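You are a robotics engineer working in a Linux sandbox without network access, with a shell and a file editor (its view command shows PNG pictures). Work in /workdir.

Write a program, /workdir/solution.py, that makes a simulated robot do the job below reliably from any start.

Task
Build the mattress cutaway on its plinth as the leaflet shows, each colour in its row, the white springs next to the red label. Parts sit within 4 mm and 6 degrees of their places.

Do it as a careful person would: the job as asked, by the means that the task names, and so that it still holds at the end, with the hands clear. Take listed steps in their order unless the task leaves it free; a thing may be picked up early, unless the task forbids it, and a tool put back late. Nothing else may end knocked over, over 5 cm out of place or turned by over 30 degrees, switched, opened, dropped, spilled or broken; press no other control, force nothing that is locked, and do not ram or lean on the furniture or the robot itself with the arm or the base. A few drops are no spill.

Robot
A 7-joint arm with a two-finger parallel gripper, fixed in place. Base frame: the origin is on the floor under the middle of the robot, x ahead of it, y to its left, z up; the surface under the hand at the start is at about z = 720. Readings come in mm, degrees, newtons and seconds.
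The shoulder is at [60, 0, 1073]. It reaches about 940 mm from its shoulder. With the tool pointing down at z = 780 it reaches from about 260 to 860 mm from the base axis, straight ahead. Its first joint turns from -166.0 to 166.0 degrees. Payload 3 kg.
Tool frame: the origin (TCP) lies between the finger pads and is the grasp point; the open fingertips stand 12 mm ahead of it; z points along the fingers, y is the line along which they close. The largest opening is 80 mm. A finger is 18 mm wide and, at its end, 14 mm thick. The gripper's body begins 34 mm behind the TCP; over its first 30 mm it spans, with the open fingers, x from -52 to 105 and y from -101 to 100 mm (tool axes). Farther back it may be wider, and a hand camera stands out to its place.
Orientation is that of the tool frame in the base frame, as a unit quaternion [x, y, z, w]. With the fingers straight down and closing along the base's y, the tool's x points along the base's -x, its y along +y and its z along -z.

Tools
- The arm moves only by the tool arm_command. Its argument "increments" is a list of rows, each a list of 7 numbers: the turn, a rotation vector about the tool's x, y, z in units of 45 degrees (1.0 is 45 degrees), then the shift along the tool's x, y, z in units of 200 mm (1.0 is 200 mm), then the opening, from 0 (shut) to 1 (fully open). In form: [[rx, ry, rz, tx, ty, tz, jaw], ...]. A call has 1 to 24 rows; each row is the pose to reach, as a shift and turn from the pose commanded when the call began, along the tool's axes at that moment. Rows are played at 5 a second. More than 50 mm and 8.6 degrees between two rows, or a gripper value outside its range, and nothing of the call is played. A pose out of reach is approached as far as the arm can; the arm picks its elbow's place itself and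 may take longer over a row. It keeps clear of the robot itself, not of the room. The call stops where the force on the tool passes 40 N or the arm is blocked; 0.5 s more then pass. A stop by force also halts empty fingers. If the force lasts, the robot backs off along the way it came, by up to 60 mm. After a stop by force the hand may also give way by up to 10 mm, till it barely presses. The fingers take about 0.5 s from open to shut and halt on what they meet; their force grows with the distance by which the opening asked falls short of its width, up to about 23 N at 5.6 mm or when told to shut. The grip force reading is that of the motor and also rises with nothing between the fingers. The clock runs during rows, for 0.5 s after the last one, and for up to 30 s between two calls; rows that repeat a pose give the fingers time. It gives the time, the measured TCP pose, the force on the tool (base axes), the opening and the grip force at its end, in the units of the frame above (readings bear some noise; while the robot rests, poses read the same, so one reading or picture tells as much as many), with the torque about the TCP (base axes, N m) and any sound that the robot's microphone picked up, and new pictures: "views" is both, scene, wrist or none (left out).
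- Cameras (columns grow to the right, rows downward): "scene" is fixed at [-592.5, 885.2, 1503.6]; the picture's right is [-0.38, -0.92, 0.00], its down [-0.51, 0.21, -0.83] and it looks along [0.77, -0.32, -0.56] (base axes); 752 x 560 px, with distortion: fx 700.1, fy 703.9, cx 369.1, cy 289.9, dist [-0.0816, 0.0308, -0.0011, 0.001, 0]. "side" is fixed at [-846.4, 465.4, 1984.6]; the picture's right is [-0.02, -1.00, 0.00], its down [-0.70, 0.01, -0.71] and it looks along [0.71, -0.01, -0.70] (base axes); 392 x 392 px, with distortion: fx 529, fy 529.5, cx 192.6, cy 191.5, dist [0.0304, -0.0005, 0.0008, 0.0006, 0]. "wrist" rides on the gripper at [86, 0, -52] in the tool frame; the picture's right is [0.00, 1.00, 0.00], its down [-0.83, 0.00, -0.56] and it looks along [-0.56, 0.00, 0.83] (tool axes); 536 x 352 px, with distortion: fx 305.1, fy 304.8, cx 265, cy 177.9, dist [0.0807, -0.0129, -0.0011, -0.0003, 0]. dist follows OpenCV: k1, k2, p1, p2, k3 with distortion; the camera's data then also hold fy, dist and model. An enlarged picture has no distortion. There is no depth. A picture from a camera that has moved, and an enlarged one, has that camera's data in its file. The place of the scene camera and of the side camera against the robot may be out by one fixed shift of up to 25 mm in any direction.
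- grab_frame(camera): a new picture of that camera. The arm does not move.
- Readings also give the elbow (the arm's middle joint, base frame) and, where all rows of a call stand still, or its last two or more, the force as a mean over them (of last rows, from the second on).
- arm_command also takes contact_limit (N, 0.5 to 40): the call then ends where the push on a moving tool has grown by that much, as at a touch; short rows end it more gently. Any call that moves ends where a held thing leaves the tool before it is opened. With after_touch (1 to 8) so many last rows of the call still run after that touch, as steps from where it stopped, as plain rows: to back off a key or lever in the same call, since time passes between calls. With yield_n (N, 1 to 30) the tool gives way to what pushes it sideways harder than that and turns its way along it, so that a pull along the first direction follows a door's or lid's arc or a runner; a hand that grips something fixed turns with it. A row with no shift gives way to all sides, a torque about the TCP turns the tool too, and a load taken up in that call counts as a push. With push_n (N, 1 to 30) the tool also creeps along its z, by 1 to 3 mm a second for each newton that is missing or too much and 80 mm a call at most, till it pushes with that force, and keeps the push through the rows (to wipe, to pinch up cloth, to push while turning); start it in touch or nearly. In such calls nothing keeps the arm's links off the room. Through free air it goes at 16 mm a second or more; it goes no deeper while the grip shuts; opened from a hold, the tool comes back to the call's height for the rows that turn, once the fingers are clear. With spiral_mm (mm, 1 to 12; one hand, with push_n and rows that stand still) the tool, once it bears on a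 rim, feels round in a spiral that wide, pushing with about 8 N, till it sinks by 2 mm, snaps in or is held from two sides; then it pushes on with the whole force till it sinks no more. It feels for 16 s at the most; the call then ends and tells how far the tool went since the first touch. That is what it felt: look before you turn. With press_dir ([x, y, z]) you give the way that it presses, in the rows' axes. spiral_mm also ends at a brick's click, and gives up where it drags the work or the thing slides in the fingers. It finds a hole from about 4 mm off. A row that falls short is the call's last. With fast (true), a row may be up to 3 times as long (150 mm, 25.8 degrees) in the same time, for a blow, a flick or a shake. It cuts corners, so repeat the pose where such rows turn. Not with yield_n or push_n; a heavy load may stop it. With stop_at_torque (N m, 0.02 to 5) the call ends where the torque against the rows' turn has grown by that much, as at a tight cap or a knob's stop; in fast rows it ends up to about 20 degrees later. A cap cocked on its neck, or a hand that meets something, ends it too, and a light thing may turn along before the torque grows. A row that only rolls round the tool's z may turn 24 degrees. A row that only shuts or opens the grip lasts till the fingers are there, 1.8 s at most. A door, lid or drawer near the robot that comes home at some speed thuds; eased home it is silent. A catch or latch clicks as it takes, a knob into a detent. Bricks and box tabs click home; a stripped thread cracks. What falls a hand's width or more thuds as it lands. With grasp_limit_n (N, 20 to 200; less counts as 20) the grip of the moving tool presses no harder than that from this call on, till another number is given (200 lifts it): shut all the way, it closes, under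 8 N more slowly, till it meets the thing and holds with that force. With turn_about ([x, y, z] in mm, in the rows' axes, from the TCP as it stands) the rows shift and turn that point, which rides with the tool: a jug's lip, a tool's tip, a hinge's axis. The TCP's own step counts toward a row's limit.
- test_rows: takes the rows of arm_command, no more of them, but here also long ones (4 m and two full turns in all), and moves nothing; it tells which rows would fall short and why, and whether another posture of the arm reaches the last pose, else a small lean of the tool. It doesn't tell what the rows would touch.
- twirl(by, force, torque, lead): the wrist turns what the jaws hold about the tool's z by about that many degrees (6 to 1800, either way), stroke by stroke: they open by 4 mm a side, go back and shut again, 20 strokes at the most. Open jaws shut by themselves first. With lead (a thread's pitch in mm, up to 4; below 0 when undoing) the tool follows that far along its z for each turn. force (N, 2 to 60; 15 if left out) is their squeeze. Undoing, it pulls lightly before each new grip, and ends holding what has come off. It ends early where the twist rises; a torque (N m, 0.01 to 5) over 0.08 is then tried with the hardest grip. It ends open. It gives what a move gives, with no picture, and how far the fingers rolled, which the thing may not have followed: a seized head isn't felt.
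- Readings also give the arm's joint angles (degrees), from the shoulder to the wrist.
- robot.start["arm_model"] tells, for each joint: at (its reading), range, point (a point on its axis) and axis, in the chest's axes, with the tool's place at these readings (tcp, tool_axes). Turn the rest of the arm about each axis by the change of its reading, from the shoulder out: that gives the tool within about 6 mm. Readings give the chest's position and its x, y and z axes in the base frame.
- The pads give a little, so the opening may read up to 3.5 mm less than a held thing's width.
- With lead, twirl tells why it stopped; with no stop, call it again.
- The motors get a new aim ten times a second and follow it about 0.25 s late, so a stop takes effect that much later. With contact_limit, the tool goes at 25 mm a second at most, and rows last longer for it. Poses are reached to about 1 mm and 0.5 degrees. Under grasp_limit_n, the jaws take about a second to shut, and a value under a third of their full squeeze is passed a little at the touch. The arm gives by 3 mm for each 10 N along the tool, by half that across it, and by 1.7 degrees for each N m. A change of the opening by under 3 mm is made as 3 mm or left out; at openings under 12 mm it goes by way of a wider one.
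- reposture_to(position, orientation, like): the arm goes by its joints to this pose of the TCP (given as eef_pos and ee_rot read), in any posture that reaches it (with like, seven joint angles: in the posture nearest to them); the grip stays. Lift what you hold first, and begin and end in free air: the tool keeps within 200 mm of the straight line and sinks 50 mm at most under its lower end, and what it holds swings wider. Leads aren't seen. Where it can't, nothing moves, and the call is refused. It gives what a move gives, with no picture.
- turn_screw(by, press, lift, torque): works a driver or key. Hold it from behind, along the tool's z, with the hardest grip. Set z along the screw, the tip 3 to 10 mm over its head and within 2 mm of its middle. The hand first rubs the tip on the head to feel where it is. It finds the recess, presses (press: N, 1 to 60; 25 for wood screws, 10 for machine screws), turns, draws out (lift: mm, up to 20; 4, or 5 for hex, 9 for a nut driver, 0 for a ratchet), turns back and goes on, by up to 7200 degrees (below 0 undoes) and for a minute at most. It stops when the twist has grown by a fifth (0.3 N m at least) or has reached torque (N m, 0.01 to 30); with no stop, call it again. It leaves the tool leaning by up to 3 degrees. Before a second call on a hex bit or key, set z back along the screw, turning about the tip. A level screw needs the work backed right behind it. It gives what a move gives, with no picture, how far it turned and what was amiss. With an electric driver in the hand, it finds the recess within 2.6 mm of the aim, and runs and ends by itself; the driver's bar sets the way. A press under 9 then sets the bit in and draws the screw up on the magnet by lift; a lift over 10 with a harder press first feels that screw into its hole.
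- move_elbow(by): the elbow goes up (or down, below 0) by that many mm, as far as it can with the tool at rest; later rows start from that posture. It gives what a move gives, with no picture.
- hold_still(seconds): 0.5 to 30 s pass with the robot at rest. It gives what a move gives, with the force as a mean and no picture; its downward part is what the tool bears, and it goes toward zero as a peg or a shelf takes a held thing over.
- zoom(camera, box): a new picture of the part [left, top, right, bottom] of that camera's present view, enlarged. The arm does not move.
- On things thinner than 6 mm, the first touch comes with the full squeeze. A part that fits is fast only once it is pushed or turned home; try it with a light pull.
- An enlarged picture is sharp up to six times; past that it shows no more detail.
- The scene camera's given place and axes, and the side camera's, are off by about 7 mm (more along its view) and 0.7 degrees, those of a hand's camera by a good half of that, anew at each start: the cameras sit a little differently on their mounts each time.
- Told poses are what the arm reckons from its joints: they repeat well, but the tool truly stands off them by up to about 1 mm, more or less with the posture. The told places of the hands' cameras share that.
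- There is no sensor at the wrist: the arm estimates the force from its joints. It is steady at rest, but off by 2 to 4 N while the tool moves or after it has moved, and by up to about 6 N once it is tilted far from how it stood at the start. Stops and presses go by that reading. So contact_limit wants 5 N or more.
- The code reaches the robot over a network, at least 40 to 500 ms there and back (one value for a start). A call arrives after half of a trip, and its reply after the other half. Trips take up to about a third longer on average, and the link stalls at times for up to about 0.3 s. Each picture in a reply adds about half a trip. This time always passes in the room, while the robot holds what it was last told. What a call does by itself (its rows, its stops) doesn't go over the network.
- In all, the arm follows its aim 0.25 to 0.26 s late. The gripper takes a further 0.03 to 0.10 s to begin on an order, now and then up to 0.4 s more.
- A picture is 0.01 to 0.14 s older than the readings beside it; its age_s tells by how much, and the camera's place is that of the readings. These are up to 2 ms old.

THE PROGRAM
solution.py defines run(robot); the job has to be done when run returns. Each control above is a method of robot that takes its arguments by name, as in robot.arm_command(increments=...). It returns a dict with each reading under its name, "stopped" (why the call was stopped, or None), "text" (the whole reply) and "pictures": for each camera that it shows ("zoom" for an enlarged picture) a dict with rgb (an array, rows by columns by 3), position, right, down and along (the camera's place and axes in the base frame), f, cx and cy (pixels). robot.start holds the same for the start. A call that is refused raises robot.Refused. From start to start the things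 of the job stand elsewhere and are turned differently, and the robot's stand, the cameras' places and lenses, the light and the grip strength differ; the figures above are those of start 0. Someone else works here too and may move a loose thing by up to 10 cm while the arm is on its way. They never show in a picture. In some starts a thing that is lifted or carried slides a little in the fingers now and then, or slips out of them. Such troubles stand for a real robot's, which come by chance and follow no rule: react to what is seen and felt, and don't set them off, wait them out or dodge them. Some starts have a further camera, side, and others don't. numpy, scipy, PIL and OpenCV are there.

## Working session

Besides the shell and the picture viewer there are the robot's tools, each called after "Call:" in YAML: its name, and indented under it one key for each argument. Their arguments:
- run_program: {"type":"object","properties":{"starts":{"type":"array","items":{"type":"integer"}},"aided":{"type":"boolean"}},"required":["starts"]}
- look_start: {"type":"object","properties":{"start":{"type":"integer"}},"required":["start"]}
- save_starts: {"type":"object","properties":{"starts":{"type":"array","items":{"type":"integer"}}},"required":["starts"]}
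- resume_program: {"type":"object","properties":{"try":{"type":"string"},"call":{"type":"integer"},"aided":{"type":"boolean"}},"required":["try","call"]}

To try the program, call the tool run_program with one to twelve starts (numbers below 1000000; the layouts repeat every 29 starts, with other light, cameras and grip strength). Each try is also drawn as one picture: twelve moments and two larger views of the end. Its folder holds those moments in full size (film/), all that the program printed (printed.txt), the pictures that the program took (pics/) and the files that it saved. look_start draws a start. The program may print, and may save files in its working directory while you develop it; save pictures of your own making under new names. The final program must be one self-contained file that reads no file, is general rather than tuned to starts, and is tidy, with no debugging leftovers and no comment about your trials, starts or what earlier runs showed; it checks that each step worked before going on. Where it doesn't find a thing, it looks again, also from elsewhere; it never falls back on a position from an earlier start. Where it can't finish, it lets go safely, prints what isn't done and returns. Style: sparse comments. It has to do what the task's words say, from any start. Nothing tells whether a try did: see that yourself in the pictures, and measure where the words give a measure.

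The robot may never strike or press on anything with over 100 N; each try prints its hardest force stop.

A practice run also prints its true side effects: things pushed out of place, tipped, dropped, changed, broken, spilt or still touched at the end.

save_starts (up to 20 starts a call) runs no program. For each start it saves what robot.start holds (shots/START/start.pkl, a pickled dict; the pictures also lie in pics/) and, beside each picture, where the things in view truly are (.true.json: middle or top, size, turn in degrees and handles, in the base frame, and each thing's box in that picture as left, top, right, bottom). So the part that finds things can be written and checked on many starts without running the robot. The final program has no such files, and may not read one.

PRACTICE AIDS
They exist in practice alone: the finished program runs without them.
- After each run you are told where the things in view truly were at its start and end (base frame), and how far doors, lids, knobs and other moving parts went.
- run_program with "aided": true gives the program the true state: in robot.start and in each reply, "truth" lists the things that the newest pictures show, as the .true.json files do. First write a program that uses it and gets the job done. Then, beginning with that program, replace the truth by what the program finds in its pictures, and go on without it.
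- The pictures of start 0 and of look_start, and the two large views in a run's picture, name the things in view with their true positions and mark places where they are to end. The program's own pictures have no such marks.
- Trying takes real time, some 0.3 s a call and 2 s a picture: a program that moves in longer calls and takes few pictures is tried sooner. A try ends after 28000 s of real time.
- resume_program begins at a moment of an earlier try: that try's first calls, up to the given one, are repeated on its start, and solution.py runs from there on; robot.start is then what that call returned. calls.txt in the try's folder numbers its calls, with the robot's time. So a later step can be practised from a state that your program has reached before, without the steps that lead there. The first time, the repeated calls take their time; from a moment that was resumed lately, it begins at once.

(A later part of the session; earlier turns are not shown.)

Call:
run_program:
  starts: [257,258,259,260,261,262,263,264,265,266,267,268]

```text
start 257: the program ran to its end; ended at 754 s after 327 calls; force stops 0; side effects: none; picture: runs/026_start257/film.png
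truly, at the start (base frame, mm): sample plinth middle [448.0, 348.0, 736.0], turned -125.0 degrees; pocket spring middle [238.0, 568.0, 762.0], turned -52.0 degrees; pocket spring middle [99.0, 572.0, 762.0], turned 56.0 degrees; pocket spring middle [398.0, 533.0, 762.0], turned 159.0 degrees; pocket spring middle [242.0, 397.0, 762.0], turned -118.0 degrees; pocket spring middle [299.0, 733.0, 762.0], turned 10.0 degrees; pocket spring middle [293.0, 511.0, 762.0], turned -163.0 degrees; pocket spring middle [340.0, 610.0, 762.0], turned 49.0 degrees; pocket spring middle [163.0, 529.0, 762.0], turned -46.0 degrees; pocket spring middle [195.0, 637.0, 762.0], turned 109.0 degrees; foam edge rail middle [723.0, -26.0, 762.0], turned -39.0 degrees; foam edge rail middle [939.0, 141.0, 762.0], turned -160.0 degrees; foam strip middle [646.0, 131.0, 731.0], turned -41.0 degrees; foam strip middle [697.0, 190.0, 731.0], turned -45.0 degrees; foam strip middle [550.0, 87.0, 731.0], turned 124.0 degrees; quilted top panel middle [774.0, 267.0, 738.0], turned -45.0 degrees
truly, at the end (base frame, mm): sample plinth middle [448.0, 348.0, 736.0], turned -125.0 degrees; pocket spring middle [436.0, 422.0, 784.0], turned -154.0 degrees; pocket spring middle [374.0, 335.0, 784.0], turned 20.0 degrees; pocket spring middle [404.0, 379.0, 784.0], turned 170.0 degrees; pocket spring middle [419.0, 303.0, 784.0], turned -131.0 degrees; pocket spring middle [449.0, 347.0, 784.0], turned -93.0 degrees; pocket spring middle [479.0, 391.0, 784.0], turned 100.0 degrees; pocket spring middle [493.0, 318.0, 784.0], turned 16.0 degrees; pocket spring middle [523.0, 362.0, 784.0], turned -97.0 degrees; pocket spring middle [461.0, 273.0, 784.0], turned 53.0 degrees; foam edge rail middle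 [503.0, 427.0, 784.0], turned 55.0 degrees; foam edge rail middle [392.0, 269.0, 784.0], turned -125.0 degrees; foam strip middle [404.0, 379.0, 838.0], turned -125.0 degrees; foam strip middle [448.0, 348.0, 838.0], turned -125.0 degrees; foam strip middle [493.0, 317.0, 838.0], turned 55.0 degrees; quilted top panel middle [471.0, 332.0, 867.0], turned -125.0 degrees
The cutaway is built.

start 258: the program ran to its end; ended at 913 s after 385 calls; force stops 0; side effects: none; picture: runs/026_start258/film.png
truly, at the start (base frame, mm): sample plinth middle [475.0, 391.0, 736.0], turned -23.0 degrees; pocket spring middle [268.0, 594.0, 762.0], turned -39.0 degrees; pocket spring middle [122.0, 582.0, 762.0], turned 18.0 degrees; pocket spring middle [520.0, 607.0, 762.0], turned -161.0 degrees; pocket spring middle [303.0, 508.0, 762.0], turned 152.0 degrees; pocket spring middle [319.0, 743.0, 762.0], turned 51.0 degrees; pocket spring middle [364.0, 629.0, 762.0], turned -134.0 degrees; pocket spring middle [399.0, 697.0, 762.0], turned -90.0 degrees; pocket spring middle [195.0, 538.0, 762.0], turned 49.0 degrees; pocket spring middle [232.0, 674.0, 762.0], turned -130.0 degrees; foam edge rail middle [780.0, 76.0, 762.0], turned 136.0 degrees; foam edge rail middle [927.0, 197.0, 762.0], turned 140.0 degrees; foam strip middle [675.0, 167.0, 731.0], turned -45.0 degrees; foam strip middle [720.0, 236.0, 731.0], turned -49.0 degrees; foam strip middle [604.0, 116.0, 731.0], turned -51.0 degrees; quilted top panel middle [810.0, 302.0, 738.0], turned -45.0 degrees
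truly, at the end (base frame, mm): sample plinth middle [475.0, 391.0, 736.0], turned -23.0 degrees; pocket spring middle [503.0, 321.0, 784.0], turned -136.0 degrees; pocket spring middle [405.0, 363.0, 784.0], turned 4.0 degrees; pocket spring middle [454.0, 342.0, 784.0], turned -131.0 degrees; pocket spring middle [525.0, 371.0, 784.0], turned 50.0 degrees; pocket spring middle [475.0, 391.0, 784.0], turned -18.0 degrees; pocket spring middle [426.0, 412.0, 784.0], turned -123.0 degrees; pocket spring middle [497.0, 442.0, 784.0], turned -77.0 degrees; pocket spring middle [446.0, 462.0, 784.0], turned 75.0 degrees; pocket spring middle [545.0, 420.0, 784.0], turned -110.0 degrees; foam edge rail middle [387.0, 430.0, 784.0], turned 157.0 degrees; foam edge rail middle [563.0, 354.0, 784.0], turned 157.0 degrees; foam strip middle [454.0, 341.0, 838.0], turned -23.0 degrees; foam strip middle [475.0, 391.0, 838.0], turned -23.0 degrees; foam strip middle [496.0, 441.0, 838.0], turned -23.0 degrees; quilted top panel middle [485.0, 416.0, 867.0], turned -23.0 degrees
Trying again: stopped in row 16: the held thing left the tool; the commanded pose is now the measured one.
Trying again: the blue part does not go down.
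The cutaway is built.

start 259: the program ran to its end; ended at 770 s after 303 calls; force stops 0; side effects: none; picture: runs/026_start259/film.png
truly, at the start (base frame, mm): sample plinth middle [438.0, 324.0, 736.0], turned 46.0 degrees; pocket spring middle [157.0, 556.0, 762.0], turned -45.0 degrees; pocket spring middle [21.0, 521.0, 762.0], turned 5.0 degrees; pocket spring middle [379.0, 594.0, 762.0], turned -32.0 degrees; pocket spring middle [332.0, 446.0, 762.0], turned 50.0 degrees; pocket spring middle [257.0, 758.0, 762.0], turned 11.0 degrees; pocket spring middle [225.0, 354.0, 762.0], turned 9.0 degrees; pocket spring middle [273.0, 653.0, 762.0], turned 4.0 degrees; pocket spring middle [169.0, 424.0, 762.0], turned 77.0 degrees; pocket spring middle [94.0, 597.0, 762.0], turned -174.0 degrees; foam edge rail middle [668.0, -53.0, 762.0], turned -80.0 degrees; foam edge rail middle [890.0, 154.0, 762.0], turned -84.0 degrees; foam strip middle [563.0, 130.0, 731.0], turned -54.0 degrees; foam strip middle [671.0, 196.0, 731.0], turned -50.0 degrees; foam strip middle [502.0, 61.0, 731.0], turned -44.0 degrees; quilted top panel middle [790.0, 344.0, 738.0], turned 29.0 degrees
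truly, at the end (base frame, mm): sample plinth middle [438.0, 324.0, 736.0], turned 46.0 degrees; pocket spring middle [439.0, 248.0, 784.0], turned -165.0 degrees; pocket spring middle [515.0, 326.0, 784.0], turned -50.0 degrees; pocket spring middle [477.0, 286.0, 784.0], turned -42.0 degrees; pocket spring middle [476.0, 363.0, 784.0], turned 31.0 degrees; pocket spring middle [439.0, 324.0, 784.0], turned -123.0 degrees; pocket spring middle [400.0, 285.0, 784.0], turned -91.0 degrees; pocket spring middle [362.0, 324.0, 784.0], turned -48.0 degrees; pocket spring middle [400.0, 363.0, 784.0], turned 18.0 degrees; pocket spring middle [438.0, 400.0, 784.0], turned 126.0 degrees; foam edge rail middle [372.0, 255.0, 784.0], turned 45.0 degrees; foam edge rail middle [505.0, 393.0, 784.0], turned 46.0 degrees; foam strip middle [477.0, 286.0, 838.0], turned -134.0 degrees; foam strip middle [439.0, 324.0, 838.0], turned -134.0 degrees; foam strip middle [399.0, 362.0, 838.0], turned -134.0 degrees; quilted top panel middle [420.0, 343.0, 867.0], turned 46.0 degrees
Trying again: the green part is no longer where it was.
The cutaway is built.

start 260: the program ran to its end; ended at 796 s after 307 calls; force stops 0; side effects: none; picture: runs/026_start260/film.png
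truly, at the start (base frame, mm): sample plinth middle [431.0, 363.0, 736.0], turned -42.0 degrees; pocket spring middle [169.0, 600.0, 762.0], turned -51.0 degrees; pocket spring middle [8.0, 535.0, 762.0], turned -2.0 degrees; pocket spring middle [363.0, 563.0, 762.0], turned -67.0 degrees; pocket spring middle [201.0, 448.0, 762.0], turned 93.0 degrees; pocket spring middle [200.0, 701.0, 762.0], turned 125.0 degrees; pocket spring middle [287.0, 496.0, 762.0], turned -47.0 degrees; pocket spring middle [311.0, 617.0, 762.0], turned -122.0 degrees; pocket spring middle [111.0, 516.0, 762.0], turned 38.0 degrees; pocket spring middle [58.0, 644.0, 762.0], turned -14.0 degrees; foam edge rail middle [692.0, 33.0, 762.0], turned -57.0 degrees; foam edge rail middle [828.0, 201.0, 762.0], turned 170.0 degrees; foam strip middle [563.0, 124.0, 731.0], turned -43.0 degrees; foam strip middle [621.0, 192.0, 731.0], turned -45.0 degrees; foam strip middle [449.0, 115.0, 731.0], turned -48.0 degrees; quilted top panel middle [747.0, 329.0, 738.0], turned -129.0 degrees
truly, at the end (base frame, mm): sample plinth middle [431.0, 363.0, 736.0], turned -42.0 degrees; pocket spring middle [436.0, 288.0, 784.0], turned -172.0 degrees; pocket spring middle [355.0, 359.0, 784.0], turned -47.0 degrees; pocket spring middle [395.0, 322.0, 784.0], turned -28.0 degrees; pocket spring middle [393.0, 399.0, 784.0], turned 72.0 degrees; pocket spring middle [473.0, 328.0, 784.0], turned -10.0 degrees; pocket spring middle [432.0, 363.0, 784.0], turned -63.0 degrees; pocket spring middle [427.0, 439.0, 784.0], turned -107.0 degrees; pocket spring middle [508.0, 367.0, 784.0], turned 39.0 degrees; pocket spring middle [467.0, 404.0, 784.0], turned -44.0 degrees; foam edge rail middle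 [360.0, 427.0, 784.0], turned -42.0 degrees; foam edge rail middle [504.0, 300.0, 784.0], turned 138.0 degrees; foam strip middle [396.0, 323.0, 838.0], turned -41.0 degrees; foam strip middle [432.0, 363.0, 838.0], turned -42.0 degrees; foam strip middle [467.0, 404.0, 838.0], turned -42.0 degrees; quilted top panel middle [450.0, 384.0, 867.0], turned -42.0 degrees
The cutaway is built.

start 261: the program ran to its end; ended at 880 s after 358 calls; force stops 0; side effects: none; picture: runs/026_start261/film.png
truly, at the start (base frame, mm): sample plinth middle [372.0, 390.0, 736.0], turned -52.0 degrees; pocket spring middle [184.0, 614.0, 762.0], turned -48.0 degrees; pocket spring middle [20.0, 621.0, 762.0], turned 41.0 degrees; pocket spring middle [429.0, 597.0, 762.0], turned -147.0 degrees; pocket spring middle [191.0, 520.0, 762.0], turned 44.0 degrees; pocket spring middle [318.0, 824.0, 762.0], turned -76.0 degrees; pocket spring middle [327.0, 608.0, 762.0], turned 83.0 degrees; pocket spring middle [337.0, 712.0, 762.0], turned -26.0 degrees; pocket spring middle [107.0, 578.0, 762.0], turned 52.0 degrees; pocket spring middle [125.0, 695.0, 762.0], turned -89.0 degrees; foam edge rail middle [668.0, 70.0, 762.0], turned -33.0 degrees; foam edge rail middle [815.0, 193.0, 762.0], turned -43.0 degrees; foam strip middle [581.0, 211.0, 731.0], turned -40.0 degrees; foam strip middle [630.0, 282.0, 731.0], turned -44.0 degrees; foam strip middle [512.0, 144.0, 731.0], turned -48.0 degrees; quilted top panel middle [786.0, 406.0, 738.0], turned -38.0 degrees
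truly, at the end (base frame, mm): sample plinth middle [372.0, 390.0, 736.0], turned -52.0 degrees; pocket spring middle [297.0, 400.0, 784.0], turned -81.0 degrees; pocket spring middle [362.0, 314.0, 784.0], turned 58.0 degrees; pocket spring middle [329.0, 357.0, 784.0], turned -86.0 degrees; pocket spring middle [341.0, 434.0, 784.0], turned 28.0 degrees; pocket spring middle [372.0, 391.0, 784.0], turned -56.0 degrees; pocket spring middle [405.0, 348.0, 784.0], turned 117.0 degrees; pocket spring middle [415.0, 424.0, 784.0], turned -27.0 degrees; pocket spring middle [381.0, 466.0, 784.0], turned 39.0 degrees; pocket spring middle [448.0, 382.0, 784.0], turned -102.0 degrees; foam edge rail middle [313.0, 466.0, 784.0], turned -52.0 degrees; foam edge rail middle [461.0, 279.0, 751.0], turned 128.0 degrees; foam strip middle [329.0, 357.0, 838.0], turned -52.0 degrees; foam strip middle [372.0, 390.0, 838.0], turned -52.0 degrees; foam strip middle [414.0, 423.0, 838.0], turned -52.0 degrees; quilted top panel middle [394.0, 407.0, 867.0], turned -52.0 degrees
Trying again: stopped in row 19: the held thing left the tool; the commanded pose is now the measured one.
Trying again: stopped in row 7: the held thing left the tool; the commanded pose is now the measured one.
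The cutaway is built.

start 262: the program ran to its end; ended at 779 s after 333 calls; force stops 0; side effects: none; picture: runs/026_start262/film.png
truly, at the start (base frame, mm): sample plinth middle [425.0, 448.0, 736.0], turned 140.0 degrees; pocket spring middle [159.0, 641.0, 762.0], turned 161.0 degrees; pocket spring middle [42.0, 611.0, 762.0], turned 17.0 degrees; pocket spring middle [307.0, 627.0, 762.0], turned 111.0 degrees; pocket spring middle [202.0, 416.0, 762.0], turned -157.0 degrees; pocket spring middle [187.0, 804.0, 762.0], turned -157.0 degrees; pocket spring middle [234.0, 528.0, 762.0], turned -87.0 degrees; pocket spring middle [236.0, 684.0, 762.0], turned -1.0 degrees; pocket spring middle [115.0, 532.0, 762.0], turned -58.0 degrees; pocket spring middle [92.0, 692.0, 762.0], turned 120.0 degrees; foam edge rail middle [749.0, 89.0, 762.0], turned -97.0 degrees; foam edge rail middle [916.0, 237.0, 762.0], turned -180.0 degrees; foam strip middle [543.0, 163.0, 731.0], turned -31.0 degrees; foam strip middle [630.0, 259.0, 731.0], turned -44.0 degrees; foam strip middle [346.0, 298.0, 731.0], turned 139.0 degrees; quilted top panel middle [760.0, 383.0, 738.0], turned -7.0 degrees
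truly, at the end (base frame, mm): sample plinth middle [425.0, 448.0, 736.0], turned 140.0 degrees; pocket spring middle [502.0, 456.0, 784.0], turned 134.0 degrees; pocket spring middle [418.0, 526.0, 784.0], turned 65.0 degrees; pocket spring middle [460.0, 492.0, 784.0], turned -160.0 degrees; pocket spring middle [382.0, 483.0, 784.0], turned -123.0 degrees; pocket spring middle [422.0, 449.0, 784.0], turned -157.0 degrees; pocket spring middle [466.0, 414.0, 784.0], turned -85.0 degrees; pocket spring middle [350.0, 441.0, 784.0], turned 1.0 degrees; pocket spring middle [391.0, 407.0, 784.0], turned -62.0 degrees; pocket spring middle [432.0, 372.0, 784.0], turned 117.0 degrees; foam edge rail middle [498.0, 387.0, 784.0], turned -39.0 degrees; foam edge rail middle [351.0, 510.0, 784.0], turned 140.0 degrees; foam strip middle [460.0, 491.0, 838.0], turned -39.0 degrees; foam strip middle [425.0, 449.0, 838.0], turned -39.0 degrees; foam strip middle [390.0, 408.0, 838.0], turned 141.0 degrees; quilted top panel middle [407.0, 428.0, 867.0], turned 140.0 degrees
The cutaway is built.

start 263: the program ran to its end; ended at 1000 s after 396 calls; force stops 2, the hardest at 40 N; side effects: none; picture: runs/026_start263/film.png
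truly, at the start (base frame, mm): sample plinth middle [382.0, 255.0, 736.0], turned 140.0 degrees; pocket spring middle [128.0, 518.0, 762.0], turned -128.0 degrees; pocket spring middle [19.0, 519.0, 762.0], turned 164.0 degrees; pocket spring middle [399.0, 472.0, 762.0], turned -102.0 degrees; pocket spring middle [212.0, 335.0, 762.0], turned -126.0 degrees; pocket spring middle [261.0, 707.0, 762.0], turned 28.0 degrees; pocket spring middle [237.0, 420.0, 762.0], turned -69.0 degrees; pocket spring middle [325.0, 567.0, 762.0], turned -111.0 degrees; pocket spring middle [71.0, 444.0, 762.0], turned 99.0 degrees; pocket spring middle [207.0, 591.0, 762.0], turned -33.0 degrees; foam edge rail middle [658.0, -79.0, 762.0], turned -44.0 degrees; foam edge rail middle [731.0, 304.0, 762.0], turned 132.0 degrees; foam strip middle [582.0, 74.0, 731.0], turned -45.0 degrees; foam strip middle [635.0, 120.0, 731.0], turned -44.0 degrees; foam strip middle [519.0, -9.0, 731.0], turned -52.0 degrees; quilted top panel middle [793.0, 202.0, 738.0], turned -151.0 degrees
truly, at the end (base frame, mm): sample plinth middle [382.0, 255.0, 736.0], turned 140.0 degrees; pocket spring middle [416.0, 296.0, 784.0], turned -76.0 degrees; pocket spring middle [458.0, 263.0, 784.0], turned 124.0 degrees; pocket spring middle [377.0, 330.0, 784.0], turned 158.0 degrees; pocket spring middle [380.0, 255.0, 784.0], turned -59.0 degrees; pocket spring middle [423.0, 221.0, 784.0], turned 7.0 degrees; pocket spring middle [342.0, 288.0, 784.0], turned 179.0 degrees; pocket spring middle [388.0, 180.0, 784.0], turned -90.0 degrees; pocket spring middle [345.0, 214.0, 784.0], turned 75.0 degrees; pocket spring middle [306.0, 250.0, 784.0], turned -32.0 degrees; foam edge rail middle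 [456.0, 194.0, 784.0], turned -40.0 degrees; foam edge rail middle [309.0, 317.0, 784.0], turned 140.0 degrees; foam strip middle [417.0, 296.0, 838.0], turned -40.0 degrees; foam strip middle [382.0, 255.0, 838.0], turned -40.0 degrees; foam strip middle [347.0, 214.0, 838.0], turned -40.0 degrees; quilted top panel middle [364.0, 235.0, 867.0], turned -40.0 degrees
Trying again: the rail part does not go down.
The cutaway is built.

start 264: the program ran to its end; ended at 820 s after 326 calls; force stops 0; side effects: none; picture: runs/026_start264/film.png
truly, at the start (base frame, mm): sample plinth middle [453.0, 297.0, 736.0], turned 29.0 degrees; pocket spring middle [415.0, 606.0, 762.0], turned -11.0 degrees; pocket spring middle [338.0, 669.0, 762.0], turned -22.0 degrees; pocket spring middle [555.0, 514.0, 762.0], turned 1.0 degrees; pocket spring middle [321.0, 490.0, 762.0], turned 124.0 degrees; pocket spring middle [488.0, 603.0, 762.0], turned -106.0 degrees; pocket spring middle [473.0, 518.0, 762.0], turned 135.0 degrees; pocket spring middle [575.0, 616.0, 762.0], turned 70.0 degrees; pocket spring middle [313.0, 590.0, 762.0], turned 22.0 degrees; pocket spring middle [436.0, 699.0, 762.0], turned 68.0 degrees; foam edge rail middle [454.0, -216.0, 762.0], turned 31.0 degrees; foam edge rail middle [615.0, -225.0, 762.0], turned 97.0 degrees; foam strip middle [390.0, 27.0, 731.0], turned -89.0 degrees; foam strip middle [505.0, 21.0, 731.0], turned -75.0 degrees; foam strip middle [311.0, -18.0, 731.0], turned -90.0 degrees; quilted top panel middle [694.0, -51.0, 738.0], turned -108.0 degrees
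truly, at the end (base frame, mm): sample plinth middle [453.0, 297.0, 736.0], turned 29.0 degrees; pocket spring middle [478.0, 250.0, 784.0], turned -44.0 degrees; pocket spring middle [432.0, 223.0, 784.0], turned 36.0 degrees; pocket spring middle [525.0, 276.0, 784.0], turned -20.0 degrees; pocket spring middle [405.0, 272.0, 784.0], turned -178.0 degrees; pocket spring middle [453.0, 298.0, 784.0], turned -76.0 degrees; pocket spring middle [500.0, 323.0, 784.0], turned 77.0 degrees; pocket spring middle [428.0, 344.0, 784.0], turned 18.0 degrees; pocket spring middle [380.0, 319.0, 784.0], turned -37.0 degrees; pocket spring middle [473.0, 371.0, 784.0], turned 51.0 degrees; foam edge rail middle [537.0, 343.0, 784.0], turned -152.0 degrees; foam edge rail middle [368.0, 252.0, 784.0], turned -151.0 degrees; foam strip middle [479.0, 250.0, 838.0], turned -151.0 degrees; foam strip middle [452.0, 298.0, 838.0], turned -151.0 degrees; foam strip middle [426.0, 345.0, 838.0], turned -152.0 degrees; quilted top panel middle [440.0, 321.0, 867.0], turned -152.0 degrees
Trying again: stopped in row 1: the held thing left the tool; the commanded pose is now the measured one.
The cutaway is built.

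start 265: the program ran to its end; ended at 850 s after 325 calls; force stops 0; side effects: none; picture: runs/026_start265/film.png
truly, at the start (base frame, mm): sample plinth middle [393.0, 412.0, 736.0], turned 131.0 degrees; pocket spring middle [146.0, 568.0, 762.0], turned -81.0 degrees; pocket spring middle [-17.0, 557.0, 762.0], turned 9.0 degrees; pocket spring middle [274.0, 570.0, 762.0], turned 47.0 degrees; pocket spring middle [135.0, 385.0, 762.0], turned 180.0 degrees; pocket spring middle [229.0, 766.0, 762.0], turned 175.0 degrees; pocket spring middle [187.0, 473.0, 762.0], turned 171.0 degrees; pocket spring middle [229.0, 637.0, 762.0], turned -115.0 degrees; pocket spring middle [83.0, 463.0, 762.0], turned 71.0 degrees; pocket spring middle [88.0, 625.0, 762.0], turned -29.0 degrees; foam edge rail middle [625.0, -26.0, 762.0], turned 66.0 degrees; foam edge rail middle [720.0, 135.0, 762.0], turned -43.0 degrees; foam strip middle [509.0, 162.0, 731.0], turned -45.0 degrees; foam strip middle [785.0, 119.0, 731.0], turned -136.0 degrees; foam strip middle [409.0, 96.0, 731.0], turned -42.0 degrees; quilted top panel middle [653.0, 280.0, 738.0], turned -7.0 degrees
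truly, at the end (base frame, mm): sample plinth middle [393.0, 412.0, 736.0], turned 131.0 degrees; pocket spring middle [398.0, 489.0, 784.0], turned -42.0 degrees; pocket spring middle [469.0, 407.0, 784.0], turned -39.0 degrees; pocket spring middle [434.0, 447.0, 784.0], turned 99.0 degrees; pocket spring middle [358.0, 453.0, 784.0], turned -137.0 degrees; pocket spring middle [393.0, 413.0, 784.0], turned 136.0 degrees; pocket spring middle [428.0, 372.0, 784.0], turned 144.0 degrees; pocket spring middle [353.0, 378.0, 784.0], turned -136.0 degrees; pocket spring middle [387.0, 337.0, 784.0], turned 61.0 degrees; pocket spring middle [317.0, 419.0, 784.0], turned -46.0 degrees; foam edge rail middle [331.0, 486.0, 784.0], turned 131.0 degrees; foam edge rail middle [456.0, 340.0, 784.0], turned -49.0 degrees; foam strip middle [434.0, 448.0, 838.0], turned -49.0 degrees; foam strip middle [393.0, 410.0, 838.0], turned -49.0 degrees; foam strip middle [351.0, 376.0, 838.0], turned -49.0 degrees; quilted top panel middle [372.0, 395.0, 867.0], turned 130.0 degrees
The cutaway is built.

start 266: the program ran to its end; ended at 707 s after 298 calls; force stops 0; side effects: none; picture: runs/026_start266/film.png
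truly, at the start (base frame, mm): sample plinth middle [490.0, 299.0, 736.0], turned -156.0 degrees; pocket spring middle [249.0, 503.0, 762.0], turned -81.0 degrees; pocket spring middle [141.0, 525.0, 762.0], turned 66.0 degrees; pocket spring middle [453.0, 510.0, 762.0], turned -141.0 degrees; pocket spring middle [257.0, 325.0, 762.0], turned 136.0 degrees; pocket spring middle [291.0, 669.0, 762.0], turned -8.0 degrees; pocket spring middle [298.0, 416.0, 762.0], turned -21.0 degrees; pocket spring middle [345.0, 575.0, 762.0], turned -157.0 degrees; pocket spring middle [199.0, 433.0, 762.0], turned 107.0 degrees; pocket spring middle [201.0, 596.0, 762.0], turned -68.0 degrees; foam edge rail middle [763.0, -84.0, 762.0], turned -81.0 degrees; foam edge rail middle [914.0, 97.0, 762.0], turned -54.0 degrees; foam strip middle [643.0, 65.0, 731.0], turned -66.0 degrees; foam strip middle [739.0, 136.0, 731.0], turned -41.0 degrees; foam strip middle [564.0, -11.0, 731.0], turned -47.0 degrees; quilted top panel middle [875.0, 239.0, 738.0], turned -145.0 degrees
truly, at the end (base frame, mm): sample plinth middle [490.0, 299.0, 736.0], turned -156.0 degrees; pocket spring middle [516.0, 370.0, 784.0], turned -31.0 degrees; pocket spring middle [419.0, 326.0, 784.0], turned 3.0 degrees; pocket spring middle [469.0, 349.0, 784.0], turned -177.0 degrees; pocket spring middle [489.0, 299.0, 784.0], turned -177.0 degrees; pocket spring middle [538.0, 321.0, 784.0], turned 41.0 degrees; pocket spring middle [442.0, 277.0, 784.0], turned -67.0 degrees; pocket spring middle [563.0, 272.0, 784.0], turned 137.0 degrees; pocket spring middle [463.0, 228.0, 784.0], turned 26.0 degrees; pocket spring middle [512.0, 251.0, 784.0], turned -131.0 degrees; foam edge rail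 middle [578.0, 338.0, 784.0], turned 24.0 degrees; foam edge rail middle [403.0, 260.0, 784.0], turned 24.0 degrees; foam strip middle [469.0, 349.0, 838.0], turned -155.0 degrees; foam strip middle [490.0, 299.0, 838.0], turned -156.0 degrees; foam strip middle [512.0, 250.0, 838.0], turned -156.0 degrees; quilted top panel middle [501.0, 277.0, 867.0], turned -155.0 degrees
The cutaway is built.

start 267: the program ran to its end; ended at 821 s after 326 calls; force stops 0; side effects: none; picture: runs/026_start267/film.png
truly, at the start (base frame, mm): sample plinth middle [333.0, 369.0, 736.0], turned -138.0 degrees; pocket spring middle [112.0, 640.0, 762.0], turned -38.0 degrees; pocket spring middle [44.0, 605.0, 762.0], turned 34.0 degrees; pocket spring middle [277.0, 551.0, 762.0], turned -83.0 degrees; pocket spring middle [92.0, 501.0, 762.0], turned 2.0 degrees; pocket spring middle [168.0, 839.0, 762.0], turned -97.0 degrees; pocket spring middle [178.0, 577.0, 762.0], turned 34.0 degrees; pocket spring middle [160.0, 707.0, 762.0], turned -103.0 degrees; pocket spring middle [-15.0, 553.0, 762.0], turned 153.0 degrees; pocket spring middle [95.0, 778.0, 762.0], turned 152.0 degrees; foam edge rail middle [605.0, 48.0, 762.0], turned 121.0 degrees; foam edge rail middle [734.0, 146.0, 762.0], turned -166.0 degrees; foam strip middle [507.0, 184.0, 731.0], turned -45.0 degrees; foam strip middle [587.0, 298.0, 731.0], turned -73.0 degrees; foam strip middle [445.0, 117.0, 731.0], turned -48.0 degrees; quilted top panel middle [686.0, 440.0, 738.0], turned -54.0 degrees
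truly, at the end (base frame, mm): sample plinth middle [333.0, 369.0, 736.0], turned -138.0 degrees; pocket spring middle [256.0, 373.0, 784.0], turned -102.0 degrees; pocket spring middle [296.0, 409.0, 784.0], turned -17.0 degrees; pocket spring middle [336.0, 446.0, 784.0], turned -12.0 degrees; pocket spring middle [293.0, 333.0, 784.0], turned -44.0 degrees; pocket spring middle [331.0, 369.0, 784.0], turned -2.0 degrees; pocket spring middle [372.0, 405.0, 784.0], turned 103.0 degrees; pocket spring middle [410.0, 366.0, 784.0], turned -163.0 degrees; pocket spring middle [329.0, 292.0, 784.0], turned 43.0 degrees; pocket spring middle [370.0, 329.0, 784.0], turned 95.0 degrees; foam edge rail middle [403.0, 434.0, 784.0], turned -138.0 degrees; foam edge rail middle [261.0, 304.0, 784.0], turned -138.0 degrees; foam strip middle [296.0, 410.0, 838.0], turned -138.0 degrees; foam strip middle [333.0, 369.0, 838.0], turned -138.0 degrees; foam strip middle [369.0, 329.0, 838.0], turned -138.0 degrees; quilted top panel middle [351.0, 350.0, 867.0], turned -138.0 degrees
The cutaway is built.

start 268: the program ran to its end; ended at 740 s after 296 calls; force stops 0; side effects: none; picture: runs/026_start268/film.png
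truly, at the start (base frame, mm): sample plinth middle [351.0, 413.0, 736.0], turned -46.0 degrees; pocket spring middle [144.0, 596.0, 762.0], turned -62.0 degrees; pocket spring middle [-13.0, 584.0, 762.0], turned 167.0 degrees; pocket spring middle [259.0, 633.0, 762.0], turned 5.0 degrees; pocket spring middle [131.0, 423.0, 762.0], turned 38.0 degrees; pocket spring middle [147.0, 775.0, 762.0], turned -176.0 degrees; pocket spring middle [188.0, 491.0, 762.0], turned -140.0 degrees; pocket spring middle [184.0, 678.0, 762.0], turned 33.0 degrees; pocket spring middle [75.0, 531.0, 762.0], turned -153.0 degrees; pocket spring middle [14.0, 674.0, 762.0], turned 137.0 degrees; foam edge rail middle [603.0, 33.0, 762.0], turned -69.0 degrees; foam edge rail middle [807.0, 205.0, 762.0], turned 1.0 degrees; foam strip middle [498.0, 202.0, 731.0], turned -45.0 degrees; foam strip middle [567.0, 262.0, 731.0], turned -33.0 degrees; foam strip middle [449.0, 122.0, 731.0], turned -39.0 degrees; quilted top panel middle [653.0, 345.0, 738.0], turned -44.0 degrees
truly, at the end (base frame, mm): sample plinth middle [351.0, 413.0, 736.0], turned -46.0 degrees; pocket spring middle [350.0, 336.0, 784.0], turned 168.0 degrees; pocket spring middle [275.0, 415.0, 784.0], turned 121.0 degrees; pocket spring middle [311.0, 376.0, 784.0], turned -13.0 degrees; pocket spring middle [313.0, 453.0, 784.0], turned -1.0 degrees; pocket spring middle [389.0, 375.0, 784.0], turned -129.0 degrees; pocket spring middle [351.0, 414.0, 784.0], turned -167.0 degrees; pocket spring middle [389.0, 451.0, 784.0], turned 15.0 degrees; pocket spring middle [352.0, 490.0, 784.0], turned -165.0 degrees; pocket spring middle [428.0, 412.0, 784.0], turned 114.0 degrees; foam edge rail middle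 [284.0, 482.0, 784.0], turned -46.0 degrees; foam edge rail middle [418.0, 345.0, 784.0], turned -46.0 degrees; foam strip middle [312.0, 376.0, 838.0], turned -46.0 degrees; foam strip middle [351.0, 414.0, 838.0], turned -46.0 degrees; foam strip middle [389.0, 451.0, 838.0], turned -47.0 degrees; quilted top panel middle [370.0, 432.0, 867.0], turned -46.0 degrees
The cutaway is built.
```

```bash
cd /workdir; ls runs | tail -15; ls runs/026_start261; cat runs/026_start261/printed.txt; wc -l src/*
```

```text
025_start254
025_start255
025_start256
026_start257
026_start258
026_start259
026_start260
026_start261
026_start262
026_start263
026_start264
026_start265
026_start266
026_start267
026_start268
calls.txt
film
film.png
pics
printed.txt
solution.py
Trying again: stopped in row 19: the held thing left the tool; the commanded pose is now the measured one.
Trying again: stopped in row 7: the held thing left the tool; the commanded pose is now the measured one.
The cutaway is built.
  174 src/a_geom.py
  222 src/b_vision.py
  249 src/c_scene.py
  153 src/d_arm.py
  240 src/e_plan.py
  434 src/f_job.py
 1472 total
```

View /workdir/runs/026_start261/film.png

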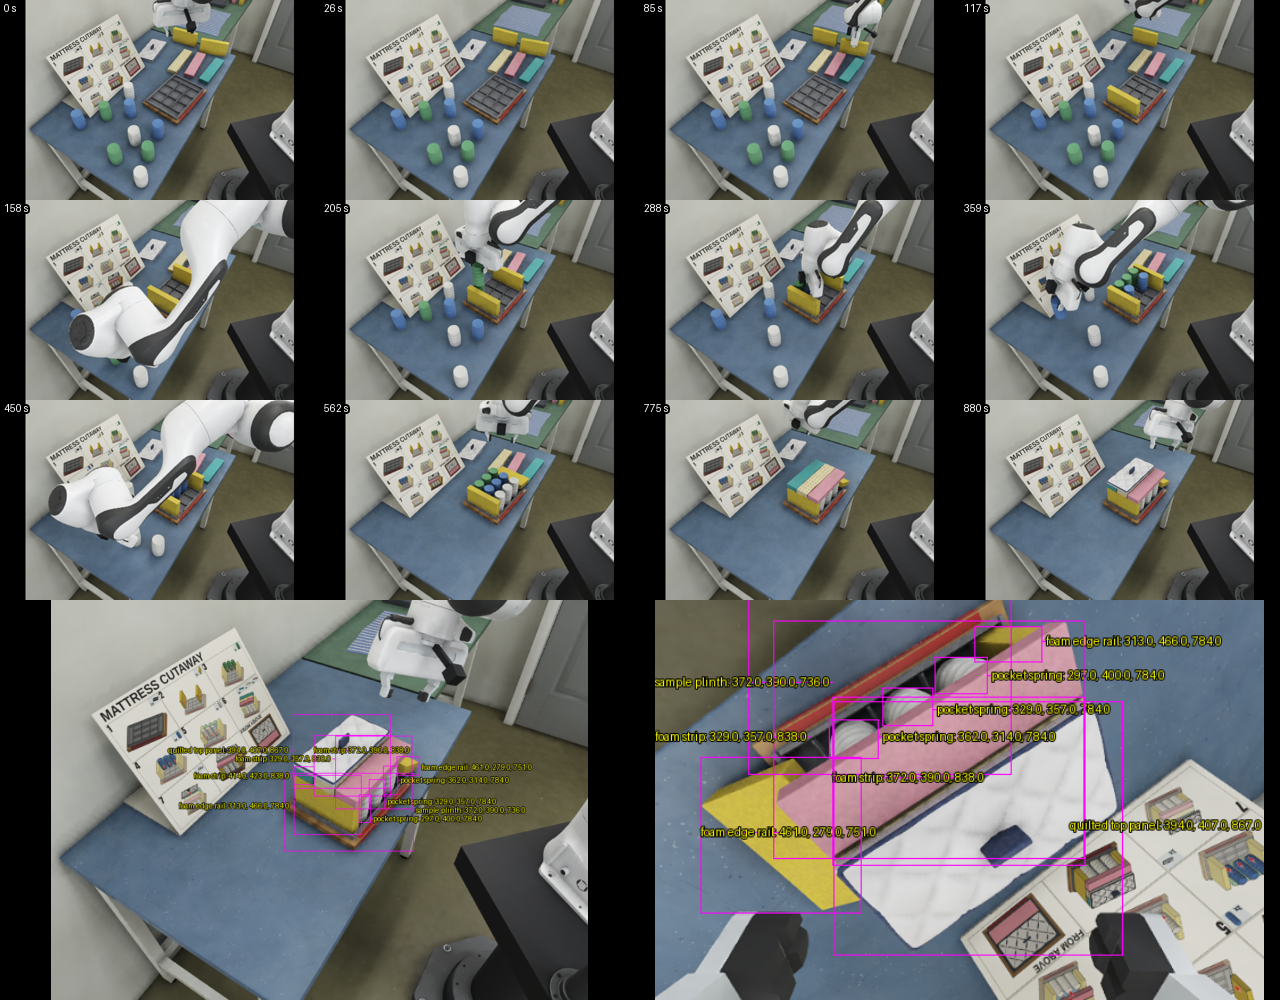

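```bash
cd /workdir; cat runs/026_start261/calls.txt | cut -c1-220 | awk 'NR>0' | tail -150; ls runs/026_start261/pics | tail -60
```

```text
209 524.9 s reposture_to
210 528.4 s arm_command
211 529.3 s arm_command
212 532.5 s arm_command
213 534.6 s arm_command
214 535.7 s arm_command
215 542.2 s arm_command
216 543.3 s arm_command
217 544.1 s arm_command
218 548.1 s arm_command
219 550.9 s arm_command
220 552.0 s arm_command
221 554.1 s arm_command
222 557.6 s arm_command
223 558.5 s arm_command
224 561.6 s arm_command
225 562.5 s arm_command
226 566.1 s arm_command
227 567.0 s arm_command
228 571.6 s arm_command
229 572.5 s arm_command
230 579.7 s arm_command
231 581.6 s arm_command
232 582.5 s arm_command
233 585.1 s arm_command
234 586.8 s arm_command
235 588.1 s arm_command
236 593.6 s arm_command
237 594.5 s arm_command
238 596.5 s arm_command
239 598.5 s arm_command
240 599.6 s arm_command
241 601.7 s arm_command
242 605.2 s arm_command
243 606.1 s arm_command
244 609.0 s arm_command
245 609.8 s arm_command
246 613.4 s arm_command
247 614.3 s arm_command
248 618.9 s arm_command
249 619.8 s arm_command
250 623.5 s arm_command
251 625.9 s reposture_to
252 631.5 s arm_command
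253 633.0 s arm_command
254 633.9 s arm_command
255 636.5 s arm_command
256 638.2 s arm_command
257 639.2 s arm_command
258 644.8 s arm_command
259 646.0 s arm_command
260 646.9 s arm_command
261 648.9 s arm_command
262 650.2 s arm_command
263 651.2 s arm_command
264 653.1 s arm_command
265 654.2 s arm_command
266 656.3 s arm_command
267 660.0 s arm_command
268 660.9 s arm_command
269 663.9 s arm_command
270 664.7 s arm_command
271 668.4 s arm_command
272 669.3 s arm_command
273 673.9 s arm_command
274 674.7 s arm_command
275 678.0 s arm_command
276 679.9 s arm_command
277 681.4 s arm_command
278 682.6 s arm_command
279 684.7 s arm_command
280 688.3 s arm_command
281 689.1 s arm_command
282 694.9 s arm_command
283 696.2 s arm_command
284 697.0 s arm_command
285 700.6 s arm_command
286 701.5 s arm_command
287 706.1 s arm_command
288 707.0 s arm_command
289 710.8 s arm_command
290 713.5 s reposture_to
291 719.1 s arm_command
292 720.8 s arm_command
293 721.7 s arm_command
294 724.3 s arm_command
295 725.9 s arm_command
296 727.0 s arm_command
297 732.6 s arm_command
298 734.4 s arm_command
299 735.3 s arm_command
300 736.4 s arm_command
301 737.5 s arm_command
302 739.4 s arm_command
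303 741.4 s arm_command
304 742.5 s arm_command
305 744.5 s arm_command
306 748.3 s arm_command
307 749.1 s arm_command
308 752.3 s arm_command
309 753.2 s arm_command
310 756.9 s arm_command
311 757.7 s arm_command
312 762.4 s arm_command
313 763.2 s arm_command
314 767.0 s arm_command
315 769.5 s reposture_to
316 775.1 s arm_command
317 778.2 s arm_command
318 779.1 s arm_command
319 784.8 s arm_command
320 786.3 s arm_command
321 788.4 s arm_command
322 790.0 s arm_command
323 792.0 s arm_command
324 793.0 s arm_command
325 794.1 s arm_command
326 795.2 s arm_command
327 797.1 s arm_command
328 802.8 s arm_command
329 804.0 s arm_command
330 804.9 s arm_command
331 810.3 s arm_command
332 811.1 s arm_command
333 815.9 s arm_command
334 816.8 s arm_command
335 823.1 s arm_command
336 827.0 s arm_command
337 827.9 s arm_command
338 833.6 s arm_command
339 835.1 s arm_command
340 837.2 s arm_command
341 838.8 s arm_command
342 844.3 s arm_command
343 846.8 s arm_command
344 847.7 s arm_command
345 849.7 s arm_command
346 851.9 s arm_command
347 853.0 s arm_command
348 855.0 s arm_command
349 859.7 s arm_command
350 860.5 s arm_command
351 866.3 s arm_command
352 867.4 s arm_command
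353 868.2 s arm_command
354 871.8 s arm_command
355 872.7 s arm_command
356 877.3 s arm_command
357 878.2 s arm_command
358 880.4 s arm_command
284_wrist.json
284_wrist.png
286_wrist.json
286_wrist.png
288_wrist.json
288_wrist.png
290_wrist.json
290_wrist.png
296_wrist.json
296_wrist.png
302_wrist.json
302_wrist.png
311_wrist.json
311_wrist.png
313_wrist.json
313_wrist.png
315_wrist.json
315_wrist.png
317_wrist.json
317_wrist.png
324_wrist.json
324_wrist.png
328_wrist.json
328_wrist.png
330_wrist.json
330_wrist.png
332_wrist.json
332_wrist.png
337_wrist.json
337_wrist.png
344_wrist.json
344_wrist.png
352_wrist.json
352_wrist.png
354_wrist.json
354_wrist.png
356_wrist.json
356_wrist.png
358_wrist.json
358_wrist.png
364_wrist.json
364_wrist.png
376_wrist.json
376_wrist.png
378_wrist.json
378_wrist.png
381_wrist.json
381_wrist.png
384_wrist.json
384_wrist.png
391_wrist.json
391_wrist.png
398_wrist.json
398_wrist.png
401_wrist.json
401_wrist.png
403_wrist.json
403_wrist.png
405_wrist.json
405_wrist.png
```

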